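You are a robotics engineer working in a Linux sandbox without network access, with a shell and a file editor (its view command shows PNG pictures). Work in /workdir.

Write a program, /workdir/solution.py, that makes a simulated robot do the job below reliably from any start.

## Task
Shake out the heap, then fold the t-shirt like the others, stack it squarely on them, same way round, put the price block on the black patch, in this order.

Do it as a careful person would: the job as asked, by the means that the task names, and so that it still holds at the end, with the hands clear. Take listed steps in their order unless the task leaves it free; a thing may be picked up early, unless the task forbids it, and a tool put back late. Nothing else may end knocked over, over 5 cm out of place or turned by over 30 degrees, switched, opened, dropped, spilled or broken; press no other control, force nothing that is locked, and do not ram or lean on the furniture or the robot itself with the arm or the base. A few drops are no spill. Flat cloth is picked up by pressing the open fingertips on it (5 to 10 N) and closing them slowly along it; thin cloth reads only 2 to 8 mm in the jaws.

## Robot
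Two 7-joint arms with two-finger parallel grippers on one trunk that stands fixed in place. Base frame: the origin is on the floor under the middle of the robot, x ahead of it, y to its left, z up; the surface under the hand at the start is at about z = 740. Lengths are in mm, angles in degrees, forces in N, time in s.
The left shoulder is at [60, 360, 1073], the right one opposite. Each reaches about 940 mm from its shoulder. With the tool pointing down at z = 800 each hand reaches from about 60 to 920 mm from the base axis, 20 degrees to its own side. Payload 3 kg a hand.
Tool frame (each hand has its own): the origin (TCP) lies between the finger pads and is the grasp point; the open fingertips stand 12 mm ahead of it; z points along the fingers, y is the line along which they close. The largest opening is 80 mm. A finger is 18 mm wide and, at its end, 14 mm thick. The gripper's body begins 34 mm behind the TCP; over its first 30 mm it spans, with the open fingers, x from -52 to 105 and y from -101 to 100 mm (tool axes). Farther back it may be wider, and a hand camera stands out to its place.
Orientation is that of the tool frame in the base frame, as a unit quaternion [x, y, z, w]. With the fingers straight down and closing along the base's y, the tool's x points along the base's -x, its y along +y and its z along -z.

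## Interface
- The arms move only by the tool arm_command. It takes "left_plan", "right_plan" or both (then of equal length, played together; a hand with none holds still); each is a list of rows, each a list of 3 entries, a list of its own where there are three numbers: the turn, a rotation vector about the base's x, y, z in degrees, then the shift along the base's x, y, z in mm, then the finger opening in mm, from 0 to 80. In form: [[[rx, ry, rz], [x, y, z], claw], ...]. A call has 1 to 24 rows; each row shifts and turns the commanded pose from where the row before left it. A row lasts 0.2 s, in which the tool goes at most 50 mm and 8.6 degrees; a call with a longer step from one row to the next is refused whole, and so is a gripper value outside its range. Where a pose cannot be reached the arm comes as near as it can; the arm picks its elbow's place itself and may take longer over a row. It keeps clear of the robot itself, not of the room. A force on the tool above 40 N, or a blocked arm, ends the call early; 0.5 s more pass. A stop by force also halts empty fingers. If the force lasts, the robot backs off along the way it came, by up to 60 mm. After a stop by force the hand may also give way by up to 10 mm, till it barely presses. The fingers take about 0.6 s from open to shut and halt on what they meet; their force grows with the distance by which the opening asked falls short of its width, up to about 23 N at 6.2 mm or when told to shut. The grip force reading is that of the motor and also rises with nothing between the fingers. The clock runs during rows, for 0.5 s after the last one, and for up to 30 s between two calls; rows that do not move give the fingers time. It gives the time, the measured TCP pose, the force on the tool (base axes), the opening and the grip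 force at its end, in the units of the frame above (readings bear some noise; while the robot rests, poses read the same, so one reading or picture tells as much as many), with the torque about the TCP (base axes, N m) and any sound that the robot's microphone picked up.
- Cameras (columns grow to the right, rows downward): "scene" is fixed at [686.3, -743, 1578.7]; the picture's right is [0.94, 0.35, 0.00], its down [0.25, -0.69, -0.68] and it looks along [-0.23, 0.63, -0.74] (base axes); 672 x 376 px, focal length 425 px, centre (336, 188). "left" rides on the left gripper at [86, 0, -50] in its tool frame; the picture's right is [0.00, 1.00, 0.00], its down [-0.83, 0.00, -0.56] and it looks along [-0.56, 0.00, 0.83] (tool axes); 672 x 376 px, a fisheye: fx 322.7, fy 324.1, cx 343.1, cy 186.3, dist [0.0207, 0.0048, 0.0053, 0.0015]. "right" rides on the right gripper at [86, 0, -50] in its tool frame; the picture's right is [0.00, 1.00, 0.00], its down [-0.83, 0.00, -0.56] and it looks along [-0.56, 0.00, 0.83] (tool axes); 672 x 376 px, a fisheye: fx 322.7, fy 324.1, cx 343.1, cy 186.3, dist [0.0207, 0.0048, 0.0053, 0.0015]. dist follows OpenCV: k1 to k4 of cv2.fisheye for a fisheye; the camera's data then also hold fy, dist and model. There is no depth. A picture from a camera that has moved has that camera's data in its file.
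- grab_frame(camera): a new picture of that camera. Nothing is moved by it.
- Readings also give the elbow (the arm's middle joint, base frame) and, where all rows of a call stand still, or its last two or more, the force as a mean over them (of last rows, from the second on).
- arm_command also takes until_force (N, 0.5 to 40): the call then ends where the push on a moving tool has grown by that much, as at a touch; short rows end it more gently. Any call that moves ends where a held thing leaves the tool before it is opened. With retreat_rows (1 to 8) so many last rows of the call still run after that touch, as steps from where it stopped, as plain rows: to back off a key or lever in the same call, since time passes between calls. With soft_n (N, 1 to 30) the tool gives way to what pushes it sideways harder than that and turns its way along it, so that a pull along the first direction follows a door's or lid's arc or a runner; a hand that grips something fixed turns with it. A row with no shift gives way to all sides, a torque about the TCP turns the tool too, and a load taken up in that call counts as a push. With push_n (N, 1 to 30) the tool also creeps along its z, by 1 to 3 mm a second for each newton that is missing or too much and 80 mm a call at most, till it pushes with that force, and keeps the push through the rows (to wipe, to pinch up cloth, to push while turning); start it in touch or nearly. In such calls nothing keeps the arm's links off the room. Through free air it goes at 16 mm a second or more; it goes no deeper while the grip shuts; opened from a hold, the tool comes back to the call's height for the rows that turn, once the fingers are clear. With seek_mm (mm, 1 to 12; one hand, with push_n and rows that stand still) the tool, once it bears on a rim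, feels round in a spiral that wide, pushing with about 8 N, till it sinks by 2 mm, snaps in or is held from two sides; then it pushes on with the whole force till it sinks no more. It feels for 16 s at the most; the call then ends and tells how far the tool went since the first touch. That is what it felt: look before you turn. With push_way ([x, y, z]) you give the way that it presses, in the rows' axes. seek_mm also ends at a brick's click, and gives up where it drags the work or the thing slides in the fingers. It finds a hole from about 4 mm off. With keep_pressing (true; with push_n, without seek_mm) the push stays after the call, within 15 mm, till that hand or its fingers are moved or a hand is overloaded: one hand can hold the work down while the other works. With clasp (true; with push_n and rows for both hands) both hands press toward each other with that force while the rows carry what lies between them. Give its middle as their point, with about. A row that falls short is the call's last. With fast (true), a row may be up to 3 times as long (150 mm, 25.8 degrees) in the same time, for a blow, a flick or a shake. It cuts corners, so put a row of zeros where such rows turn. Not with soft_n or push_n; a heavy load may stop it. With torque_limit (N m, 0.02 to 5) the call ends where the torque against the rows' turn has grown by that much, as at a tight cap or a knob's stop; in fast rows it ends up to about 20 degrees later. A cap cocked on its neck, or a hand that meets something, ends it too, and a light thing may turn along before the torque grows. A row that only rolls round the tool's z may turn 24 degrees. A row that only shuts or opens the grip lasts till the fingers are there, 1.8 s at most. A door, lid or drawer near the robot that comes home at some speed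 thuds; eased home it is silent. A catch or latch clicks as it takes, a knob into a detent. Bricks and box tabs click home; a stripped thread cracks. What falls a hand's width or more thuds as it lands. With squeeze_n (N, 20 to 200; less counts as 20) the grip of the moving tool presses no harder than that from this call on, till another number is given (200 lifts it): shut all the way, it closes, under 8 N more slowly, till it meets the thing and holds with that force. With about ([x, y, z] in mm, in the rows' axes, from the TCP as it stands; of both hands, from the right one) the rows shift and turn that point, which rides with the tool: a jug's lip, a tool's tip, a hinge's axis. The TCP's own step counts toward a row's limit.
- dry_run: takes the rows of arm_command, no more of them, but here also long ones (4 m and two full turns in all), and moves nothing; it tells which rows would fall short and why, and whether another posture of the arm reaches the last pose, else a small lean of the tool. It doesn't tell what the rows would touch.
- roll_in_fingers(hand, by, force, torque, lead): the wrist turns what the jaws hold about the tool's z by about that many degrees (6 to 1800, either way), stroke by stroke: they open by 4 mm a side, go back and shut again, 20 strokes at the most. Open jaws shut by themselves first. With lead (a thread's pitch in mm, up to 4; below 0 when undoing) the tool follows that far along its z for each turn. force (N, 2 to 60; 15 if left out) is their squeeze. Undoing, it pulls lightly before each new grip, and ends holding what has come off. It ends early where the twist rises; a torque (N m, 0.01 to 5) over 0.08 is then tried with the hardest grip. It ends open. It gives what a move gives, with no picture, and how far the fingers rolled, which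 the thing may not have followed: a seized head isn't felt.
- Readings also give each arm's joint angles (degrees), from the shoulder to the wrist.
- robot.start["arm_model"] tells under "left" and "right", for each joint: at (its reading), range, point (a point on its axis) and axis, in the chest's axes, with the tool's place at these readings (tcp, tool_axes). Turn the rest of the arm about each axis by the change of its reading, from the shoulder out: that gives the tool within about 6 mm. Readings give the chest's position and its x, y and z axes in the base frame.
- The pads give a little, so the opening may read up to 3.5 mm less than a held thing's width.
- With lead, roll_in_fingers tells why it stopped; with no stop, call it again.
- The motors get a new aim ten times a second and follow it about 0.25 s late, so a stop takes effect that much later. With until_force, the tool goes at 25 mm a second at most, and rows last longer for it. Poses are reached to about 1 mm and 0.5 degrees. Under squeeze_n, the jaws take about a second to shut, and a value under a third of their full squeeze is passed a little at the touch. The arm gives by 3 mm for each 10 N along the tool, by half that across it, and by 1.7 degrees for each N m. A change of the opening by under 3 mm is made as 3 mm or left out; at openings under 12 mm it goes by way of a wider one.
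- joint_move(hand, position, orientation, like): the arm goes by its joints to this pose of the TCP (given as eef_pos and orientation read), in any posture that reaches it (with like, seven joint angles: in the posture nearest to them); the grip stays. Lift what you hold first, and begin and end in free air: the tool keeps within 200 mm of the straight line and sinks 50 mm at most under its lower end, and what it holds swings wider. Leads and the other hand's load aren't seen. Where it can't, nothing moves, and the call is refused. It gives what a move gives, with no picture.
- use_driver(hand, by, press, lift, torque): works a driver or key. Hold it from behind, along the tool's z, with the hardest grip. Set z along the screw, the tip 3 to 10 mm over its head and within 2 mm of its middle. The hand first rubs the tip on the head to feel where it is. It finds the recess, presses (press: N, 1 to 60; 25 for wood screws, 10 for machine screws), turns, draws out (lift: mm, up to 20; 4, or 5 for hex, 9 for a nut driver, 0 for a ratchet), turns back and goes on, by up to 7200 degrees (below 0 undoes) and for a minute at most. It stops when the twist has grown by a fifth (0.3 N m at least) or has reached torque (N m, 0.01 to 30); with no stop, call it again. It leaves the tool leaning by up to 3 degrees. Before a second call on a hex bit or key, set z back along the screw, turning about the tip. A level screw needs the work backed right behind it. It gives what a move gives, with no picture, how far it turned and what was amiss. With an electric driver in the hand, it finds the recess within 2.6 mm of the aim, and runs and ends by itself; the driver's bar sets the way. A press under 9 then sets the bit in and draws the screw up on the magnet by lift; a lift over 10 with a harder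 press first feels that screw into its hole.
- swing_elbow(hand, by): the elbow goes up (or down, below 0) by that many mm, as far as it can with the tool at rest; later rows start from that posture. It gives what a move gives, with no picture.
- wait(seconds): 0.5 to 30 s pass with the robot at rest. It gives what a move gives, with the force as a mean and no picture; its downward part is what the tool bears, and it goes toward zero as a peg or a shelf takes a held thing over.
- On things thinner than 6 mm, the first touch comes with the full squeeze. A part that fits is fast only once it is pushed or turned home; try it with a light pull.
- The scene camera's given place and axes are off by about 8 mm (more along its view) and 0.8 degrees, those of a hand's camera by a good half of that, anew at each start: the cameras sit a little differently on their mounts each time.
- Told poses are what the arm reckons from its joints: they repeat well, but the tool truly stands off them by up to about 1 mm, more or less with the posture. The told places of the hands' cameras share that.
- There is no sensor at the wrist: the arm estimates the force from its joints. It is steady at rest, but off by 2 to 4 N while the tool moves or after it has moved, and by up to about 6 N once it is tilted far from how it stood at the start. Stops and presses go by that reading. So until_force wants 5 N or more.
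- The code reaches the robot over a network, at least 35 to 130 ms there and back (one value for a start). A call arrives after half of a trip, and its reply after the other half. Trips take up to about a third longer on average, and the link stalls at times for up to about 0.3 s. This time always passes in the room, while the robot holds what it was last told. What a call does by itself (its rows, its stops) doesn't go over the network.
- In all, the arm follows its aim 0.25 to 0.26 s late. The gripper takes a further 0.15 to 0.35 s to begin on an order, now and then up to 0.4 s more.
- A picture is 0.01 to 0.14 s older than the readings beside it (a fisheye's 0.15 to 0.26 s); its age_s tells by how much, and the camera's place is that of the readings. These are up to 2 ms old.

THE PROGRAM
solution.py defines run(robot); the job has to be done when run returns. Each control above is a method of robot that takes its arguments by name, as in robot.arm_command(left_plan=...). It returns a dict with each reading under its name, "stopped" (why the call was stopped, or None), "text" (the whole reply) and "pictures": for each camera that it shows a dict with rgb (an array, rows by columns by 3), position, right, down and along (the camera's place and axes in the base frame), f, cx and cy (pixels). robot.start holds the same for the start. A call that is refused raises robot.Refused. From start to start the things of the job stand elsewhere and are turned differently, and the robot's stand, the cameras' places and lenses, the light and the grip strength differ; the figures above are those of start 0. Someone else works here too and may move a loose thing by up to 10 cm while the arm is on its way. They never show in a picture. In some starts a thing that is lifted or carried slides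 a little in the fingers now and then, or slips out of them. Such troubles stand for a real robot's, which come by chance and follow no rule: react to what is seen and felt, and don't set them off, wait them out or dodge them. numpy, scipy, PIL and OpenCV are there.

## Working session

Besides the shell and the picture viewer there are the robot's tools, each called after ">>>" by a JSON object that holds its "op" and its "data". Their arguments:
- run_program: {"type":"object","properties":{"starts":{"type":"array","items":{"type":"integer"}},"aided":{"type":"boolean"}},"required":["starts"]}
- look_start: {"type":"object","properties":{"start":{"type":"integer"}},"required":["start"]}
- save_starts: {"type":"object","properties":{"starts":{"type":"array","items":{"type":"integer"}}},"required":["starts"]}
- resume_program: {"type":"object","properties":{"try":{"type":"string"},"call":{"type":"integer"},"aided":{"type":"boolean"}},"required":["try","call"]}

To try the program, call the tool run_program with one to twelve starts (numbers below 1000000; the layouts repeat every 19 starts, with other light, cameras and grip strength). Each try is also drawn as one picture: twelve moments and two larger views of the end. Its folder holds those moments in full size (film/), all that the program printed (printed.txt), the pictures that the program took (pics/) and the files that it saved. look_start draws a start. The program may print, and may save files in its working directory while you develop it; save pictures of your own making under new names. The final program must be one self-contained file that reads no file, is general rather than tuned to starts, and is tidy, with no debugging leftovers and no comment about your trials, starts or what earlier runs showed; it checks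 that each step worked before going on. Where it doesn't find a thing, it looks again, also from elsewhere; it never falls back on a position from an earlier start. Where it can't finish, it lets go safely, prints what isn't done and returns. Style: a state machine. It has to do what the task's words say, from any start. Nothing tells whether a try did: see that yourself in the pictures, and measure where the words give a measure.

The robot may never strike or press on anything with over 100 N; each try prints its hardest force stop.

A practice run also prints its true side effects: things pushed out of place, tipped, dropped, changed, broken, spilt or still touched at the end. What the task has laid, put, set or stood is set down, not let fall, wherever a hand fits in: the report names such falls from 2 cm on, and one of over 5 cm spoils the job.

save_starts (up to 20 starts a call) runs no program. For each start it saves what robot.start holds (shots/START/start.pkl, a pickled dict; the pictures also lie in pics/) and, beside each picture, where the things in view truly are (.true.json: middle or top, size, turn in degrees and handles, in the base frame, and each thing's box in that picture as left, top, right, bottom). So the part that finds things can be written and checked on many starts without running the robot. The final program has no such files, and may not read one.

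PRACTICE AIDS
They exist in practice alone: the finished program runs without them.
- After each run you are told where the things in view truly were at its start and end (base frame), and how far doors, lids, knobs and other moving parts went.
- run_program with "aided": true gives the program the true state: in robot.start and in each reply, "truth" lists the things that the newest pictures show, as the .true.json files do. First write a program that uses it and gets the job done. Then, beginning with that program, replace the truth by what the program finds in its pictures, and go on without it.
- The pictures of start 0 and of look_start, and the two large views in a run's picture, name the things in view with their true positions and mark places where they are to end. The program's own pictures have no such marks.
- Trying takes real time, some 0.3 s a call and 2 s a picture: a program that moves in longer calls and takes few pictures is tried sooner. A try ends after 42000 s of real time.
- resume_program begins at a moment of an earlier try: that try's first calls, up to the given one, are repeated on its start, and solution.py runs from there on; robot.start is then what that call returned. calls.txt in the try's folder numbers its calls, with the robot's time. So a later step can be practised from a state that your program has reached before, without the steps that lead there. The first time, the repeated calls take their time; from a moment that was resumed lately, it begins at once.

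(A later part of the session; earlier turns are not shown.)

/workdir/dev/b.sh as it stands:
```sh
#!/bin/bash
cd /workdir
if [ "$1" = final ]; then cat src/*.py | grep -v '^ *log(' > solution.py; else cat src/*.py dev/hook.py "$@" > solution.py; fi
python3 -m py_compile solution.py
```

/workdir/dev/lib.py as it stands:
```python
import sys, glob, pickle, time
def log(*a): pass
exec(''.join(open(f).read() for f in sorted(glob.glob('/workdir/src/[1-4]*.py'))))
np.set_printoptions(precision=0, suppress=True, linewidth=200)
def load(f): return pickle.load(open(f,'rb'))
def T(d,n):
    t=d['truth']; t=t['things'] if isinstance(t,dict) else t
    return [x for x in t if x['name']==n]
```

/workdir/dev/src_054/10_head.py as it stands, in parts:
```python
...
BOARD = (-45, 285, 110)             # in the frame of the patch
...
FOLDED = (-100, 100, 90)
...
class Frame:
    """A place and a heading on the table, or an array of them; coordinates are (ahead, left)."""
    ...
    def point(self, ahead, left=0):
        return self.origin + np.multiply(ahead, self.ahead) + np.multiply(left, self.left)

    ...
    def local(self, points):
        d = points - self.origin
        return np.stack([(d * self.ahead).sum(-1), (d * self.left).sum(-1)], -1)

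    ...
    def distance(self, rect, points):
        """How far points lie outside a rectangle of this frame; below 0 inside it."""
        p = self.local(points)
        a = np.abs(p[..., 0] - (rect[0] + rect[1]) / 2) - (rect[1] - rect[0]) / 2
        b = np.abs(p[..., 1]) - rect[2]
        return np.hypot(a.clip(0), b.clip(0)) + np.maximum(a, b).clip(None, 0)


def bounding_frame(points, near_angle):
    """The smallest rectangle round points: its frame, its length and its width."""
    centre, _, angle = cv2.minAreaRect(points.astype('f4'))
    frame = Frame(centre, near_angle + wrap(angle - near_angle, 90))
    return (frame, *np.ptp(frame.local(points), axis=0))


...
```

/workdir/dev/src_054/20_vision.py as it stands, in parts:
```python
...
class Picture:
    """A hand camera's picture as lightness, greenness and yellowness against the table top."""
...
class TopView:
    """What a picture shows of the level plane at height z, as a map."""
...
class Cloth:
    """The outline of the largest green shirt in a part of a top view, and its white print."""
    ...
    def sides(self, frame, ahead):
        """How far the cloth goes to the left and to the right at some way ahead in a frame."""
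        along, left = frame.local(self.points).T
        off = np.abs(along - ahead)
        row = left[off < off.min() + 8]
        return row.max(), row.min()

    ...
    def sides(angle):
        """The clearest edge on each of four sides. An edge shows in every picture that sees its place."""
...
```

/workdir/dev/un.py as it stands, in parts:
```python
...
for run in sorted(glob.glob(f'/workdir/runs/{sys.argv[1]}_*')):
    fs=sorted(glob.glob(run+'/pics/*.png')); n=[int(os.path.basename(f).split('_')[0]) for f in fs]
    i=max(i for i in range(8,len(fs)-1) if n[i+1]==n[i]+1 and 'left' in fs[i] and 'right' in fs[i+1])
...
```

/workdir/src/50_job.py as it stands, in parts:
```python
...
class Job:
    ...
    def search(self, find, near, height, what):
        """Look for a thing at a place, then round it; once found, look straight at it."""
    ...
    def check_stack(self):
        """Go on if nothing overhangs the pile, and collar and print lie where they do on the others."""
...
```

>>> {"op": "run_program", "data": {"starts": [212,213,214,215,217,218,221,223,224,225,226,227], "aided": true}}

```text
start 212: the program ran to its end; ended at 360 s after 278 calls; force stops 0; side effects: none; picture: runs/055_start212/film.png
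truly, at the start (base frame, mm): green t-shirt middle [660.0, 389.0, 775.0], its own corners (two of the hem, then the upper outer ends) [[617.0, 299.0, 742.0], [683.0, 362.0, 741.0], [760.0, 403.0, 741.0], [562.0, 423.0, 741.0]], the middle of its top edge [689.0, 490.0, 748.0], 23% lying open; price block middle [616.0, -195.0, 755.0], turned -60.0 degrees; black patch top [835.0, -304.0, 754.0], turned -35.0 degrees; folded green t-shirt middle [934.0, -172.0, 782.0], turned -34.0 degrees; pine display board middle [904.0, -206.0, 747.0], turned -35.0 degrees; folded green t-shirt middle [930.0, -162.0, 762.0], turned -37.0 degrees
truly, at the end (base frame, mm): green t-shirt middle [936.0, -171.0, 804.0], its own corners (two of the hem, then the upper outer ends) [[953.0, -81.0, 800.0], [1036.0, -165.0, 799.0], [966.0, -185.0, 797.0], [948.0, -145.0, 797.0]], the middle of its top edge [999.0, -83.0, 790.0], 31% lying open; price block middle [831.0, -298.0, 769.0], turned -36.0 degrees; black patch top [835.0, -298.0, 754.0], turned -35.0 degrees; pine display board middle [905.0, -201.0, 747.0], turned -35.0 degrees; folded green t-shirt middle [935.0, -166.0, 782.0], turned -34.0 degrees; folded green t-shirt middle [931.0, -156.0, 762.0], turned -37.0 degrees
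Done

start 213: the program ran to its end; ended at 398 s after 310 calls; force stops 0; side effects: none; picture: runs/055_start213/film.png
truly, at the start (base frame, mm): green t-shirt middle [679.0, 406.0, 775.0], its own corners (two of the hem, then the upper outer ends) [[628.0, 319.0, 742.0], [700.0, 376.0, 741.0], [780.0, 411.0, 741.0], [583.0, 447.0, 741.0]], the middle of its top edge [716.0, 504.0, 748.0], 22% lying open; price block middle [648.0, -203.0, 755.0], turned -49.0 degrees; black patch top [805.0, -335.0, 754.0], turned -39.0 degrees
truly, at the end (base frame, mm): green t-shirt middle [913.0, -204.0, 806.0], its own corners (two of the hem, then the upper outer ends) [[928.0, -104.0, 799.0], [1003.0, -177.0, 797.0], [915.0, -190.0, 806.0], [958.0, -192.0, 813.0]], the middle of its top edge [974.0, -121.0, 793.0], 29% lying open; price block middle [811.0, -324.0, 769.0], turned -38.0 degrees; black patch top [810.0, -328.0, 754.0], turned -38.0 degrees; pine display board middle [883.0, -233.0, 747.0], turned -38.0 degrees; folded green t-shirt middle [914.0, -199.0, 782.0], turned -36.0 degrees; folded green t-shirt middle [911.0, -189.0, 762.0], turned -39.0 degrees
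fetch_board: something is in the way of the fingers
Done

start 214: the program ran to its end; ended at 1417 s after 1066 calls; force stops 0; side effects: none; picture: runs/055_start214/film.png
truly, at the start (base frame, mm): green t-shirt middle [683.0, 422.0, 775.0], its own corners (two of the hem, then the upper outer ends) [[608.0, 356.0, 742.0], [693.0, 387.0, 741.0], [781.0, 395.0, 741.0], [605.0, 491.0, 741.0]], the middle of its top edge [749.0, 503.0, 748.0], 22% lying open; price block middle [653.0, -217.0, 755.0], turned -40.0 degrees; black patch top [831.0, -316.0, 754.0], turned -41.0 degrees
truly, at the end (base frame, mm): green t-shirt middle [943.0, -185.0, 805.0], its own corners (two of the hem, then the upper outer ends) [[933.0, -75.0, 796.0], [1030.0, -159.0, 799.0], [980.0, -151.0, 801.0], [923.0, -138.0, 806.0]], the middle of its top edge [1003.0, -100.0, 790.0], 31% lying open; price block middle [835.0, -309.0, 769.0], turned -38.0 degrees; black patch top [836.0, -309.0, 754.0], turned -39.0 degrees; pine display board middle [912.0, -216.0, 747.0], turned -39.0 degrees; folded green t-shirt middle [942.0, -185.0, 782.0], turned -38.0 degrees; folded green t-shirt middle [940.0, -174.0, 762.0], turned -41.0 degrees
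Done

start 215: the program ran to its end; ended at 312 s after 238 calls; force stops 0; side effects: none; picture: runs/055_start215/film.png
truly, at the start (base frame, mm): green t-shirt middle [795.0, 184.0, 775.0], its own corners (two of the hem, then the upper outer ends) [[695.0, 177.0, 742.0], [782.0, 150.0, 741.0], [856.0, 103.0, 741.0], [776.0, 286.0, 741.0]], the middle of its top edge [897.0, 208.0, 748.0], 22% lying open; price block middle [303.0, -232.0, 755.0], turned -89.0 degrees; black patch top [342.0, -414.0, 754.0], turned -96.0 degrees; folded green t-shirt middle [505.0, -435.0, 782.0], turned -95.0 degrees; folded green t-shirt middle [511.0, -431.0, 762.0], turned -97.0 degrees; pine display board middle [461.0, -427.0, 747.0], turned -96.0 degrees
truly, at the end (base frame, mm): green t-shirt middle [505.0, -432.0, 806.0], its own corners (two of the hem, then the upper outer ends) [[592.0, -391.0, 803.0], [575.0, -499.0, 800.0], [559.0, -454.0, 805.0], [494.0, -415.0, 805.0]], the middle of its top edge [607.0, -442.0, 793.0], 30% lying open; price block middle [342.0, -412.0, 769.0], turned -96.0 degrees; black patch top [345.0, -414.0, 754.0], turned -96.0 degrees; folded green t-shirt middle [508.0, -435.0, 782.0], turned -95.0 degrees; folded green t-shirt middle [514.0, -430.0, 762.0], turned -97.0 degrees; pine display board middle [464.0, -426.0, 747.0], turned -96.0 degrees
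Done

start 217: the program ran to its end; ended at 985 s after 788 calls; force stops 0; side effects: none; picture: runs/055_start217/film.png
truly, at the start (base frame, mm): green t-shirt middle [678.0, 419.0, 775.0], its own corners (two of the hem, then the upper outer ends) [[634.0, 330.0, 742.0], [701.0, 391.0, 741.0], [779.0, 432.0, 741.0], [580.0, 454.0, 741.0]], the middle of its top edge [708.0, 520.0, 748.0], 23% lying open; price block middle [631.0, -215.0, 755.0], turned -20.0 degrees; black patch top [800.0, -281.0, 754.0], turned -54.0 degrees; pine display board middle [897.0, -211.0, 747.0], turned -54.0 degrees
truly, at the end (base frame, mm): green t-shirt middle [928.0, -177.0, 805.0], its own corners (two of the hem, then the upper outer ends) [[949.0, -59.0, 802.0], [1009.0, -146.0, 805.0], [932.0, -133.0, 805.0], [942.0, -194.0, 814.0]], the middle of its top edge [1008.0, -115.0, 794.0], 28% lying open; price block middle [794.0, -270.0, 769.0], turned -53.0 degrees; black patch top [801.0, -268.0, 754.0], turned -53.0 degrees; pine display board middle [897.0, -196.0, 747.0], turned -53.0 degrees; folded green t-shirt middle [935.0, -172.0, 782.0], turned -52.0 degrees; folded green t-shirt middle [936.0, -165.0, 762.0], turned -54.0 degrees
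Done

start 218: the program ran to its end; ended at 343 s after 266 calls; force stops 0; side effects: none; picture: runs/055_start218/film.png
truly, at the start (base frame, mm): green t-shirt middle [602.0, 368.0, 775.0], its own corners (two of the hem, then the upper outer ends) [[552.0, 282.0, 742.0], [623.0, 339.0, 741.0], [703.0, 374.0, 741.0], [506.0, 409.0, 741.0]], the middle of its top edge [638.0, 467.0, 748.0], 23% lying open; price block middle [621.0, -187.0, 755.0], turned -49.0 degrees; black patch top [825.0, -307.0, 754.0], turned -43.0 degrees
truly, at the end (base frame, mm): green t-shirt middle [936.0, -199.0, 804.0], its own corners (two of the hem, then the upper outer ends) [[957.0, -100.0, 798.0], [1035.0, -204.0, 800.0], [966.0, -170.0, 798.0], [982.0, -194.0, 806.0]], the middle of its top edge [1004.0, -121.0, 794.0], 31% lying open; price block middle [821.0, -310.0, 769.0], turned -45.0 degrees; black patch top [824.0, -305.0, 754.0], turned -45.0 degrees; pine display board middle [908.0, -220.0, 747.0], turned -45.0 degrees; folded green t-shirt middle [943.0, -191.0, 782.0], turned -43.0 degrees; folded green t-shirt middle [943.0, -182.0, 762.0], turned -46.0 degrees
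Done

start 221: the program ran to its end; ended at 302 s after 235 calls; force stops 0; side effects: none; picture: runs/055_start221/film.png
truly, at the start (base frame, mm): green t-shirt middle [708.0, 174.0, 775.0], its own corners (two of the hem, then the upper outer ends) [[609.0, 186.0, 742.0], [689.0, 143.0, 741.0], [753.0, 83.0, 741.0], [708.0, 278.0, 741.0]], the middle of its top edge [813.0, 179.0, 748.0], 22% lying open; price block middle [370.0, -248.0, 755.0], turned -96.0 degrees; black patch top [404.0, -445.0, 754.0], turned -94.0 degrees; folded green t-shirt middle [568.0, -460.0, 782.0], turned -93.0 degrees; folded green t-shirt middle [574.0, -455.0, 762.0], turned -95.0 degrees; pine display board middle [523.0, -453.0, 747.0], turned -94.0 degrees
truly, at the end (base frame, mm): green t-shirt middle [570.0, -457.0, 806.0], its own corners (two of the hem, then the upper outer ends) [[663.0, -406.0, 797.0], [644.0, -501.0, 802.0], [590.0, -503.0, 808.0], [584.0, -436.0, 805.0]], the middle of its top edge [671.0, -468.0, 794.0], 29% lying open; price block middle [410.0, -446.0, 769.0], turned -94.0 degrees; black patch top [410.0, -446.0, 754.0], turned -94.0 degrees; folded green t-shirt middle [574.0, -460.0, 782.0], turned -92.0 degrees; folded green t-shirt middle [580.0, -455.0, 762.0], turned -95.0 degrees; pine display board middle [530.0, -453.0, 747.0], turned -94.0 degrees
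Done

start 223: the program ran to its end; ended at 306 s after 235 calls; force stops 0; side effects: none; picture: runs/055_start223/film.png
truly, at the start (base frame, mm): green t-shirt middle [763.0, 183.0, 775.0], its own corners (two of the hem, then the upper outer ends) [[663.0, 185.0, 742.0], [748.0, 150.0, 741.0], [817.0, 97.0, 741.0], [753.0, 286.0, 741.0]], the middle of its top edge [867.0, 198.0, 748.0], 23% lying open; price block middle [294.0, -251.0, 755.0], turned -108.0 degrees; black patch top [360.0, -447.0, 754.0], turned -94.0 degrees; folded green t-shirt middle [524.0, -461.0, 782.0], turned -93.0 degrees; folded green t-shirt middle [530.0, -457.0, 762.0], turned -95.0 degrees; pine display board middle [479.0, -455.0, 747.0], turned -94.0 degrees
truly, at the end (base frame, mm): green t-shirt middle [524.0, -466.0, 808.0], its own corners (two of the hem, then the upper outer ends) [[615.0, -422.0, 797.0], [571.0, -516.0, 801.0], [533.0, -460.0, 799.0], [559.0, -492.0, 815.0]], the middle of its top edge [631.0, -479.0, 793.0], 28% lying open; price block middle [365.0, -448.0, 769.0], turned -94.0 degrees; black patch top [366.0, -449.0, 754.0], turned -93.0 degrees; folded green t-shirt middle [531.0, -460.0, 782.0], turned -91.0 degrees; folded green t-shirt middle [537.0, -455.0, 762.0], turned -94.0 degrees; pine display board middle [486.0, -454.0, 747.0], turned -93.0 degrees
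Done

start 224: the program ran to its end; ended at 433 s after 358 calls; force stops 0; side effects: none; picture: runs/055_start224/film.png
truly, at the start (base frame, mm): green t-shirt middle [654.0, 406.0, 775.0], its own corners (two of the hem, then the upper outer ends) [[594.0, 326.0, 742.0], [671.0, 374.0, 741.0], [755.0, 400.0, 741.0], [563.0, 458.0, 741.0]], the middle of its top edge [701.0, 500.0, 748.0], 23% lying open; price block middle [647.0, -201.0, 755.0], turned -23.0 degrees; black patch top [827.0, -314.0, 754.0], turned -35.0 degrees; pine display board middle [896.0, -216.0, 747.0], turned -35.0 degrees; folded green t-shirt middle [925.0, -181.0, 782.0], turned -34.0 degrees; folded green t-shirt middle [921.0, -172.0, 762.0], turned -37.0 degrees
truly, at the end (base frame, mm): green t-shirt middle [923.0, -177.0, 807.0], its own corners (two of the hem, then the upper outer ends) [[924.0, -77.0, 800.0], [987.0, -146.0, 804.0], [978.0, -168.0, 807.0], [929.0, -160.0, 806.0]], the middle of its top edge [978.0, -90.0, 794.0], 28% lying open; price block middle [828.0, -305.0, 769.0], turned -32.0 degrees; black patch top [830.0, -305.0, 754.0], turned -32.0 degrees; pine display board middle [895.0, -204.0, 747.0], turned -32.0 degrees; folded green t-shirt middle [922.0, -168.0, 782.0], turned -31.0 degrees; folded green t-shirt middle [918.0, -158.0, 762.0], turned -34.0 degrees
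Done

start 225: the program ran to its end; ended at 333 s after 243 calls; force stops 0; side effects: none; picture: runs/055_start225/film.png
truly, at the start (base frame, mm): green t-shirt middle [713.0, -103.0, 775.0], its own corners (two of the hem, then the upper outer ends) [[622.0, -144.0, 742.0], [713.0, -139.0, 741.0], [798.0, -157.0, 741.0], [659.0, -14.0, 741.0]], the middle of its top edge [800.0, -44.0, 748.0], 23% lying open; price block middle [294.0, -484.0, 755.0], turned -96.0 degrees; black patch top [345.0, -668.0, 754.0], turned -90.0 degrees; desk lamp middle [-40.0, -981.0, 1088.0], turned -180.0 degrees; desk lamp switch middle [-86.0, -1053.0, 882.0], slid to -0.0 (shut 0.0, open 2.0); top left craft chest drawer middle [-131.0, -959.0, 693.0], slid to 0.0 (shut 0.0, open 343.0)
truly, at the end (base frame, mm): green t-shirt middle [508.0, -671.0, 807.0], its own corners (two of the hem, then the upper outer ends) [[589.0, -630.0, 806.0], [553.0, -706.0, 805.0], [544.0, -689.0, 805.0], [517.0, -629.0, 805.0]], the middle of its top edge [607.0, -657.0, 794.0], 27% lying open; price block middle [352.0, -668.0, 769.0], turned -88.0 degrees; black patch top [354.0, -669.0, 754.0], turned -89.0 degrees; folded green t-shirt middle [519.0, -669.0, 782.0], turned -88.0 degrees; folded green t-shirt middle [525.0, -663.0, 762.0], turned -90.0 degrees; pine display board middle [474.0, -666.0, 747.0], turned -89.0 degrees
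truly, parts that move: desk lamp switch slides from 0 (shut) to 2 (open) mm: -0 at the start, -0 to -0 on the way, -0 at the end; top left craft chest drawer slides from 0 (shut) to 343 (open) mm: 0 at the start, 0 to 0 on the way, 0 at the end
Done

start 226: the program ran to its end; ended at 456 s after 384 calls; force stops 0; side effects: none; picture: runs/055_start226/film.png
truly, at the start (base frame, mm): green t-shirt middle [649.0, 357.0, 775.0], its own corners (two of the hem, then the upper outer ends) [[629.0, 259.0, 742.0], [678.0, 336.0, 741.0], [743.0, 395.0, 741.0], [545.0, 366.0, 741.0]], the middle of its top edge [653.0, 462.0, 748.0], 22% lying open; price block middle [640.0, -222.0, 755.0], turned -42.0 degrees; black patch top [793.0, -296.0, 754.0], turned -47.0 degrees
truly, at the end (base frame, mm): green t-shirt middle [911.0, -175.0, 805.0], its own corners (two of the hem, then the upper outer ends) [[941.0, -87.0, 802.0], [993.0, -144.0, 800.0], [974.0, -178.0, 802.0], [902.0, -139.0, 809.0]], the middle of its top edge [982.0, -100.0, 794.0], 28% lying open; price block middle [792.0, -280.0, 769.0], turned -45.0 degrees; black patch top [793.0, -283.0, 754.0], turned -44.0 degrees; pine display board middle [877.0, -197.0, 747.0], turned -44.0 degrees; folded green t-shirt middle [912.0, -167.0, 782.0], turned -43.0 degrees; folded green t-shirt middle [912.0, -159.0, 762.0], turned -46.0 degrees
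place_block: stopped in row 6 (right hand): the held thing left the tool; the commanded pose is now the measured one
Done

start 227: the program ran to its end; ended at 395 s after 309 calls; force stops 0; side effects: none; picture: runs/055_start227/film.png
truly, at the start (base frame, mm): green t-shirt middle [644.0, 549.0, 775.0], its own corners (two of the hem, then the upper outer ends) [[594.0, 463.0, 742.0], [665.0, 520.0, 741.0], [745.0, 555.0, 741.0], [549.0, 590.0, 741.0]], the middle of its top edge [681.0, 647.0, 748.0], 23% lying open; price block middle [629.0, -55.0, 755.0], turned -34.0 degrees; black patch top [764.0, -170.0, 754.0], turned -49.0 degrees
truly, at the end (base frame, mm): green t-shirt middle [885.0, -69.0, 807.0], its own corners (two of the hem, then the upper outer ends) [[893.0, 46.0, 799.0], [969.0, -56.0, 798.0], [901.0, -39.0, 805.0], [887.0, -52.0, 814.0]], the middle of its top edge [958.0, 1.0, 794.0], 30% lying open; price block middle [760.0, -164.0, 769.0], turned -47.0 degrees; black patch top [766.0, -163.0, 754.0], turned -49.0 degrees; desk lamp middle [736.0, -651.0, 1088.0], turned -135.0 degrees; desk lamp switch middle [754.0, -735.0, 882.0], slid to -0.0 (shut 0.0, open 2.0); pine display board middle [856.0, -83.0, 747.0], turned -49.0 degrees; top left craft chest drawer middle [656.0, -700.0, 693.0], slid to 0.0 (shut 0.0, open 343.0); folded green t-shirt middle [892.0, -56.0, 782.0], turned -47.0 degrees
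truly, parts that move: desk lamp switch slides from 0 (shut) to 2 (open) mm: -0 at the start, -0 to -0 on the way, -0 at the end; top left craft chest drawer slides from 0 (shut) to 343 (open) mm: 0 at the start, 0 to 0 on the way, 0 at the end
Done
```

```bash
cd /workdir; dev/b.sh final; cp -r src dev/src_055; for d in runs/055_*; do echo "## ${d: -3}"; grep -h '^STRAIGHT\|^PACKET\|^SKEW\|^STACK\|^FORCED\|== clear\|clear_way/move_block.*w[45]\|^TROUBLE' $d/log.txt | sed -e 's/\[(-150.*)\]//' | cut -c1-110; done; sed -i 's/05\[23\]\*/055*/; s/in(.152.,.168.)/in("214","217")/' /tmp/sc2.py; python3 /tmp/sc2.py; python3 dev/un.py 055 2>&1 | tail -3
```

```text
## 212
STRAIGHT [611. 207.] -34.5 169  194 collar 2 hem 155
PACKET [544. 262.] -36 199 185 fill 0.87 neck [-87.   1.]
PACKET [544. 261.] -36 199 184 fill 0.87 neck [-87.   1.]
SKEW [91.7, -80.2]
STACK [-104. -101.] [111.  96.] print 4612 [-40.  15.] neck [94.  0.]
## 213
STRAIGHT [611. 191.] -23.5 156  189 collar 6 hem 152
PACKET [527. 226.] -23 188 161 fill 0.93 neck [-81.  -1.]
FORCED block move
PACKET [527. 224.] -23 187 161 fill 0.93 neck [-81.  -1.]
SKEW [83.3, -73.8]
STACK [ -96. -100.] [104.  88.] print 3868 [-41.   4.] neck [90.  1.]
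## 214
STRAIGHT [594. 179.] -23.2 176  195 collar 4 hem 154
PACKET [513. 214.] -24 190 184 fill 0.88 neck [-82.   1.]
FORCED block move
#205 [1701s 266] clear_way/move_block |r [634,-148,760] Fz-0.5 w49.9 q[19,40,1,111,0,30,-30] Ey-270
#207 [1706s 269] clear_way/move_block |r [639,-220,789] Fz-0.5 w49.9 q[14,34,0,116,0,30,-36] Ey-303
#209 [1712s 272] clear_way/move_block |r [639,-221,760] Fz2.0 w49.9 q[13,38,0,115,-1,27,-36] Ey-300
PACKET [512. 215.] -24 190 184 fill 0.88 neck [-82.  -1.]
SKEW [89.1, -75.8]
STACK [-101.  -93.] [101.  99.] print 4000 [-52.   5.] neck [86. 17.]
STRAIGHT [605. 186.] -26.9 174  187 collar 5 hem 151
PACKET [523. 228.] -25 187 177 fill 0.9 neck [-80.   9.]
PACKET [524. 228.] -25 188 177 fill 0.9 neck [-80.   7.]
SKEW [85.0, -92.6]
STACK [ -98. -108.] [104.  91.] print 4160 [-41.   2.] neck [91.  5.]
STRAIGHT [602. 179.] -26.5 179  188 collar 13 hem 156
PACKET [520. 218.] -26 192 178 fill 0.91 neck [-81.  11.]
PACKET [520. 215.] -26 192 178 fill 0.91 neck [-81.  13.]
SKEW [90.2, -90.9]
STACK [ -99. -104.] [100.  94.] print 4212 [-41.   5.] neck [88. 12.]
## 215
STRAIGHT [600.  14.] 0.1 172  193 collar 7 hem 158
PACKET [513.  13.] 2 192 181 fill 0.9 neck [-85.  -9.]
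PACKET [513.  12.] 2 193 183 fill 0.89 neck [-84.  -9.]
SKEW [77.9, -77.2]
STACK [-97. -96.] [109.  96.] print 4236 [-51.   2.] neck [93.  2.]
## 217
STRAIGHT [587. 188.] -32.1 160  191 collar 1 hem 152
PACKET [509. 234.] -31 193 176 fill 0.89 neck [-85.   5.]
PACKET [507. 231.] -31 192 176 fill 0.89 neck [-85.   5.]
SKEW [88.6, -74.4]
STACK [-99. -85.] [103. 101.] print 3736 [-41.  20.] neck [87.  6.]
STRAIGHT [587. 157.] -29.0 160  191 collar 0 hem 135
PACKET [509. 200.] -28 190 171 fill 0.89 neck [-82.  -1.]
PACKET [507. 199.] -28 191 170 fill 0.89 neck [-82.  -1.]
SKEW [70.5, -58.1]
STACK [-119.  -91.] [95. 86.] print 3996 [-53.  20.] neck [77. -7.]
STRAIGHT [596. 190.] -25.8 163  188 collar 0 hem 154
PACKET [515. 233.] -24 183 176 fill 0.9 neck [-80.   1.]
PACKET [515. 231.] -24 183 177 fill 0.9 neck [-80.   3.]
SKEW [67.7, -71.9]
STACK [-96. -87.] [104. 102.] print 3912 [-49.  -2.] neck [87.  1.]
## 218
STRAIGHT [595. 188.] -29.5 174  193 collar 0 hem 159
PACKET [518. 234.] -28 195 176 fill 0.91 neck [-84.  -1.]
FORCED block move
PACKET [518. 235.] -29 194 176 fill 0.9 neck [-84.  -1.]
SKEW [94.5, -75.2]
STACK [-106. -104.] [101.  97.] print 4080 [-53.   9.] neck [86.  6.]
## 221
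STRAIGHT [602.  17.] -0.9 170  191 collar 5 hem 144
PACKET [512.  17.] 1 185 180 fill 0.89 neck [-80.  -1.]
PACKET [511.  17.] 1 185 180 fill 0.89 neck [-81.  -1.]
SKEW [81.5, -68.5]
STACK [-99. -89.] [103.  94.] print 4040 [-53.   8.] neck [88. -5.]
## 223
STRAIGHT [593.  -8.] -2.9 162  187 collar 1 hem 143
PACKET [503.  -2.] -1 192 165 fill 0.92 neck [-84.   5.]
PACKET [503.  -1.] -1 190 165 fill 0.93 neck [-84.   5.]
SKEW [70.8, -77.3]
STACK [-106. -101.] [108.  82.] print 4092 [-47.   3.] neck [ 91. -13.]
## 224
STRAIGHT [593. 198.] -28.7 163  200 collar 3 hem 150
PACKET [518. 240.] -27 195 168 fill 0.92 neck [-84.  -1.]
FORCED block move
#204 [1810s 264] clear_way/move_block |r [625,-133,760] Fz1.4 w49.9 q[22,40,0,112,0,29,-34] Ey-261
#206 [1816s 266] clear_way/move_block |r [655,-201,789] Fz0.4 w49.9 q[17,37,-2,111,2,32,-41] Ey-289
#208 [1827s 270] clear_way/move_block |r [655,-199,760] Fz0.2 w49.9 q[17,40,-2,110,2,30,-41] Ey-285
PACKET [518. 239.] -27 194 169 fill 0.92 neck [-85.  -1.]
SKEW [85.5, -83.5]
STACK [-103.  -93.] [106.  90.] print 4620 [-48.   3.] neck [90. -2.]
## 225
STRAIGHT [ 601. -134.] 17.9 162  193 collar 3 hem 126
PACKET [ 513. -164.] 21 194 162 fill 0.92 neck [-81.   3.]
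PACKET [ 515. -163.] 21 193 162 fill 0.92 neck [-81.   3.]
SKEW [77.4, -71.2]
STACK [-102.  -89.] [97. 88.] print 3976 [-59.  -5.] neck [81.  9.]
## 226
STRAIGHT [588. 168.] -23.5 163  187 collar 3 hem 149
PACKET [502. 207.] -24 187 169 fill 0.9 neck [-79.  -3.]
FORCED block move
#204 [1819s 272] clear_way/move_block |r [623,-153,760] Fz1.5 w49.9 q[26,39,-5,114,7,28,-30] Ey-253
#206 [1827s 275] clear_way/move_block |r [632,-224,789] Fz0.1 w49.9 q[21,34,-8,118,8,29,-36] Ey-282
#208 [1834s 278] clear_way/move_block |r [632,-224,760] Fz3.5 w49.9 q[20,37,-7,116,9,26,-36] Ey-279
PACKET [505. 208.] -26 188 169 fill 0.9 neck [-81.  -7.]
SKEW [75.7, -74.5]
STACK [-96. -95.] [103.  88.] print 4128 [-45.  -3.] neck [89.  1.]
TROUBLE stopped in row 6 (right hand): the held thing left the tool; the commanded pose is now the measured on
## 227
STRAIGHT [559. 300.] -32.7 174  189 collar 3 hem 159
PACKET [482. 350.] -33 192 182 fill 0.88 neck [-83.  -3.]
PACKET [482. 349.] -32 191 182 fill 0.88 neck [-84.  -1.]
SKEW [72.7, -87.5]
STACK [-106.  -97.] [ 98. 100.] print 4656 [-50.   4.] neck [82.  0.]
start strip pkL pkW stackL stackW w(-75..65) trueL trueW top
[[212. 169. 199. 184. 205. 186. 176. 177. 181. 186. 182. 200. 181. 821.]
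 [213. 156. 187. 161. 196. 185. 160. 162. 173. 185. 167. 184. 168. 826.]
 [214. 179. 192. 178. 195. 195. 176. 177. 184. 194. 192. 185. 188. 825.]
 [215. 172. 193. 183. 203. 188. 184. 178. 186. 186. 183. 181. 179. 827.]
 [217. 163. 183. 177. 193. 179. 168. 164. 168. 177. 179. 180. 184. 826.]
 [218. 174. 194. 176. 203. 197. 178. 183. 189. 196. 196. 192. 186. 821.]
 [221. 170. 185. 180. 199. 180. 174. 173. 177. 179. 178. 180. 172. 823.]
 [223. 162. 190. 165. 203. 177. 166. 169. 170. 177. 170. 203. 168. 830.]
 [224. 163. 194. 169. 201. 182. 166. 167. 173. 179. 179. 191. 161. 827.]
 [225. 162. 193. 162. 197. 174. 165. 164. 165. 173. 174. 180. 162. 827.]
 [226. 163. 188. 169. 195. 180. 164. 167. 168. 177. 179. 189. 163. 823.]
 [227. 174. 191. 182. 200. 194. 178. 182. 186. 194. 192. 181. 176. 832.]]
[220. 167. 191. 174. 199. 185. 171. 172. 177. 184. 181. 187. 174. 826.] [5. 6. 4. 8. 4. 7. 7. 7. 8. 7. 8. 8. 9. 3.]
[[ 1.    0.78  0.75  0.71 -0.14]
 [ 0.78  1.    0.54  0.72 -0.21]
 [ 0.75  0.54  1.    0.68 -0.1 ]
 [ 0.71  0.72  0.68  1.   -0.28]
 [-0.14 -0.21 -0.1  -0.28  1.  ]]
                                             ~~~~~^^^^^^^^^^^^^^^^^^^^^^^^^^^^^
  File "<string>", line 223, in __init__
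Trouble: no shirt in view
```

```bash
cd /workdir && sed -i "s|fs=sorted(glob.glob(run+'/pics/\*.png'));|fs=sorted((f for f in glob.glob(run+'/pics/*.png') if 'scene' not in f),key=lambda f:int(os.path.basename(f).split('_')[0]));|" dev/un.py && python3 dev/un.py 055; grep -n -B8 -A6 'in the way of' runs/055_start213/log.txt runs/055_start213/printed.txt | cut -c1-200 | head -30; grep -n -A14 FORCED runs/055_start213/log.txt | cut -c1-200
```

```text
212 248_right.png pile 191 173 stack from [-105. -102.] to [112.  98.] neck [95. -1.] print [-47.  14.] pile print [-55.  -2.]
213 268_right.png pile 186 170 stack from [ -96. -102.] to [106.  89.] neck [91.  2.] print [-47.   4.] pile print [-54.  -3.]
214 1051_right.png pile 185 169 stack from [ -97. -103.] to [100.  93.] neck [88.  8.] print [-46.   3.] pile print [-54.  -3.]
215 219_right.png pile 189 172 stack from [-98. -96.] to [108.  97.] neck [93.  1.] print [-50.   3.] pile print [-53.  -3.]
217 781_right.png pile 188 170 stack from [-97. -87.] to [105. 103.] neck [88. -1.] print [-56.  -3.] pile print [-55.  -2.]
218 258_right.png pile 188 177 stack from [-107. -104.] to [102.  97.] neck [88.  6.] print [-58.  11.] pile print [-53.  -4.]
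221 216_right.png pile 185 170 stack from [-99. -89.] to [105.  95.] neck [90. -3.] print [-52.   8.] pile print [-51.  -3.]
223 217_right.png pile 192 175 stack from [-110. -103.] to [110.  85.] neck [ 94. -12.] print [-48.   4.] pile print [-53.  -4.]
224 320_right.png pile 192 175 stack from [-103.  -94.] to [109.  91.] neck [92. -4.] print [-52.   2.] pile print [-55.  -2.]
225 224_right.png pile 182 167 stack from [-100.  -88.] to [97. 86.] neck [80.  9.] print [-56.  -3.] pile print [-50.  -3.]
226 311_right.png pile 186 169 stack from [-96. -95.] to [103.  89.] neck [90.  0.] print [-52.  -3.] pile print [-54.  -3.]
227 272_right.png pile 188 170 stack from [-105.  -96.] to [97. 99.] neck [82.  1.] print [-56.  -1.] pile print [-55.  -4.]
runs/055_start213/printed.txt:1:fetch_board: something is in the way of the fingers
runs/055_start213/printed.txt-2-Done
123:FORCED block move
124-#152 [1688s 222] _fetch/see_block/search/look |l [554,602,940] Fz-0.6 w79.8 q[-23,10,-3,126,0,43,0] Ey418 |r [680,-198,937] Fz2.0 w80.2 q[12,42,3,73,-2,91,1] Ey-297
125-#153 pic 32__fetch right 778.0 0.26 [[457, 280, 745], [454, 233, 744], [542, 228, 758], [524, 195, 748], [448, 257, 742]]
126-#155 [1693s 225] _fetch/move_block |r [646,-206,890] Fz0.7 w80.2 q[7,24,8,115,-5,41,-24] Ey-324
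127-#156 pic 33__fetch right 778.0 0.26 [[457, 280, 745], [454, 233, 744], [542, 228, 758], [524, 195, 748], [448, 257, 742]]
128-#158 [1696s 226] _fetch/move_block |r [646,-206,811] Fz0.2 w80.2 q[8,33,7,114,-7,33,-22] Ey-317
129-#160 [1700s 229] _fetch/move_block |r [648,-207,782] Fz1.9 w80.2 q[8,37,6,113,-8,30,-22] Ey-314
130-      >> stopped in row 9 (right hand): the force on the tool changed by as much as was asked; the commanded pose now lies on the row's line, as far along as the tool got
131-#162 [1702s 230] let_go |r [646,-206,879] Fz0.4 w80.2 q[7,25,8,115,-6,40,-24] Ey-324
132-#164 [1703s 231] let_go |l [554,602,940] Fz-1.8 w79.8 q[-23,10,-3,126,1,43,-1] Ey418
133-#166 [1707s 234] let_go |r [610,-360,940] Fz2.1 w80.2 q[1,10,-1,126,0,43,0] Ey-359
134-== fetch_board (after call 166)
135-#168 [1711s 235] _fetch/fetch_board/see_board/search/look |l [553,602,940] Fz-0.1 w79.8 q[-23,10,-3,126,1,44,-1] Ey418 |r [754,-310,1057] Fz0.2 w80.2 q[4,35,1,68,0,86,0] Ey-343
136-#169 pic 34__fetch right 778.0 0.26 [[457, 280, 745], [454, 233, 744], [542, 228, 758], [524, 195, 748], [448, 257, 742]]
137-BOARD [ 804. -335.] 51.3 -91 337 16
```

View /tmp/stacks.png

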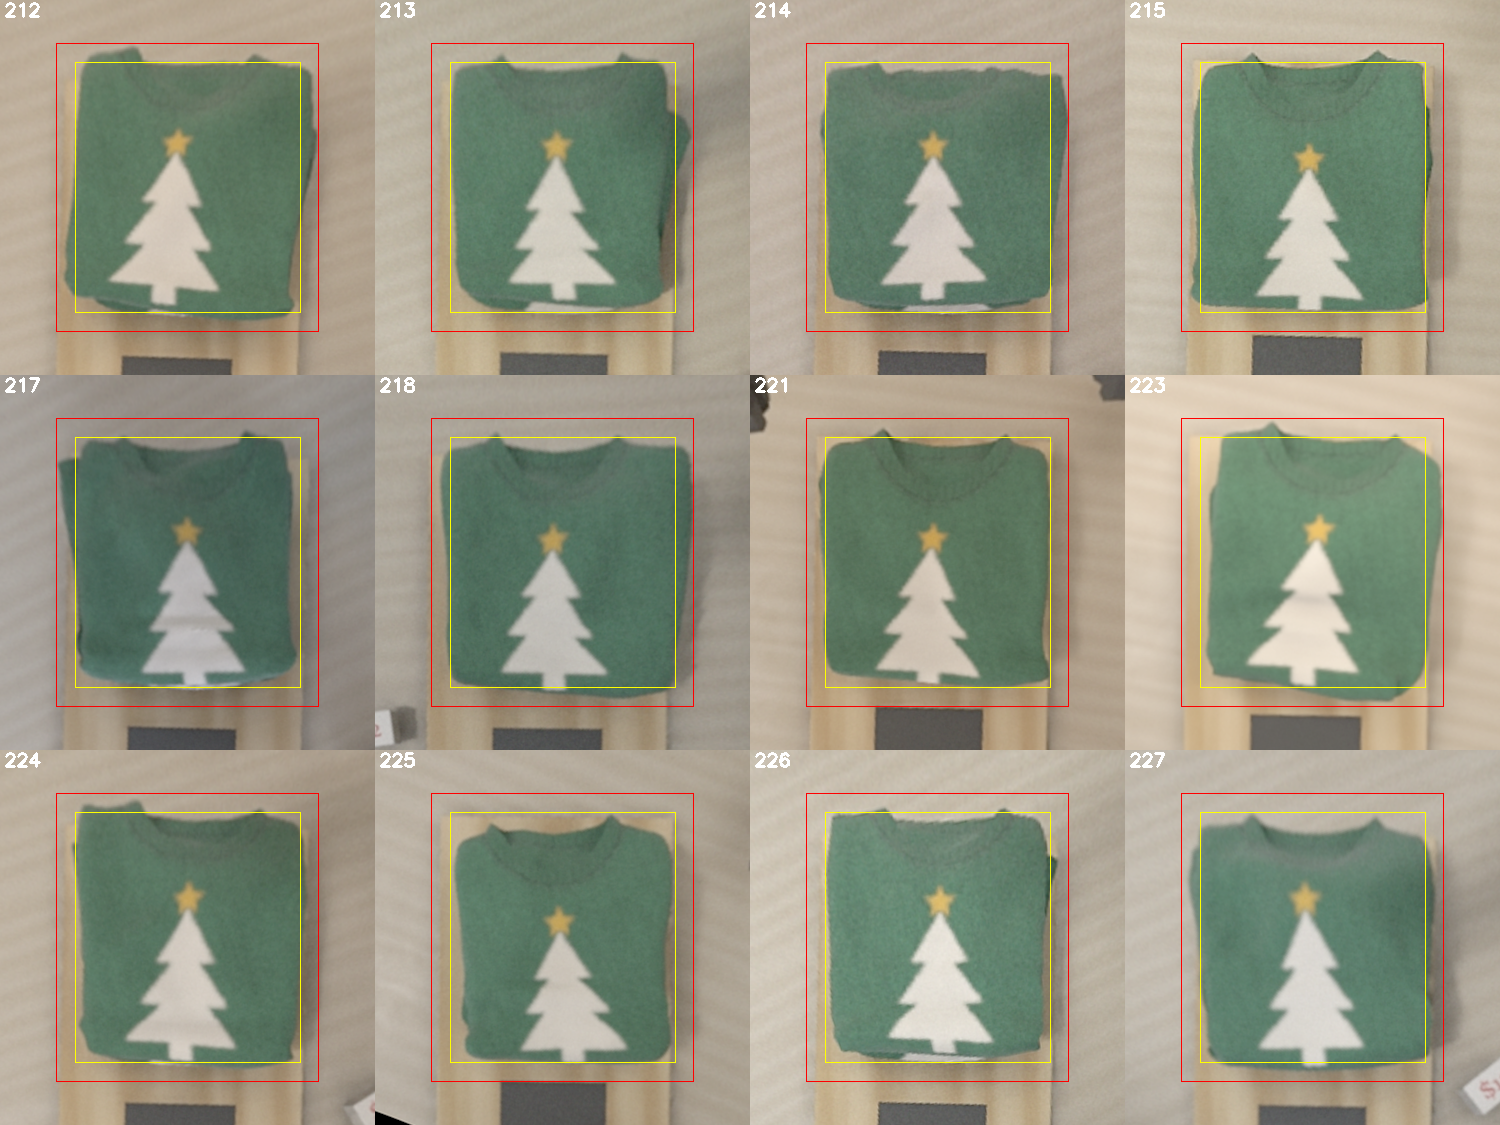

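```bash
cd /workdir && cat > /tmp/pr.py <<'E'
exec(open('/workdir/dev/lib.py').read())
import re
def num(g): return sorted(glob.glob(g),key=lambda f:int(re.search(r'/(?:v|job)_(\d+)',f)[1]))
print([T(load(f),'price block')[0]['centre'] for f in num('/workdir/runs/055_start213/v_3[2-4]*')])
for runs in ('05[23]','055'):
  R=[]
  for d in sorted(glob.glob(f'/workdir/runs/{runs}*')):
    for f,j in zip(num(d+'/v_*check_stack.pkl'),num(d+'/job_*check_stack.pkl')):
        D=load(f); Jb=load(j); P=Frame(*Jb['pile']); B=Frame(*Jb['board']); v=TopView(Picture(D['pic'],D['mount']),B.point(165),797,220); c=Cloth(v,B.distance(BOARD,v.xy)<45)
        Q,l,w=bounding_frame(c.points,P.angle); S=np.abs([c.sides(Q,a) for a in range(-70,71,10)])
        R.append((int(d[-3:]),l,w,Q.angle-P.angle,w/2-np.median(S,0).min(),(S.max(0)-np.percentile(S,70,axis=0)).max(),(l*w-c.area)/(l+w),(np.abs(P.local(c.points))-FOLDED[1:]).max(),c.print_area))
  R=np.array(R); print('start L W turn out50 out70 unfilled overhang print'); print(R[np.argsort(-R[:,4])][:9].astype(int)); print(R.mean(0),R.std(0),len(R),'W>200',(R[:,2]>200).sum())
E
python3 /tmp/pr.py
```

```text
[[648.0, -203.0, 755.0], [648.0, -203.0, 755.0], [668.0, -258.0, 755.0]]
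start L W turn out50 out70 unfilled overhang print
[[ 167  196  196    2    8    3   11   10 4052]
 [ 166  198  203   -5    8    2   10   17 4020]
 [ 161  197  191    2    8    1    9   10 4076]
 [ 153  198  196    0    8    4    9   11 4628]
 [ 172  196  191    0    7    2    9    6 3808]
 [ 169  197  195    0    7    1    8   12 4120]
 [ 152  201  200    3    7    3   10   12 3972]
 [ 170  201  206   -2    7    3    9   18 4524]
 [ 159  198  194    0    6    2   10    9 3784]]
[ 164.  199.  193.    0.    5.    2.    8.   11. 4038.] [  7.   4.   7.   2.   2.   1.   2.   4. 370.] 31 W>200 7
start L W turn out50 out70 unfilled overhang print
[[ 213  199  188    0   13    7   13   10 3868]
 [ 226  197  182    0   10    5   10    4 4128]
 [ 224  203  185   -4   10    5    9    6 4620]
 [ 217  202  175   -6    8    3   12   18 3996]
 [ 227  203  197   -1    7    3   10    9 4656]
 [ 214  202  197    1    6    2   10   17 4160]
 [ 217  196  181    3    6    3    9   11 3912]
 [ 217  201  185   -1    6    4    9   10 3736]
 [ 225  199  177    0    5    2    9    2 3976]]
[ 219.  202.  188.   -1.    6.    3.   10.   10. 4145.] [  5.   3.   8.   3.   3.   2.   2.   4. 263.] 16 W>200 1
```

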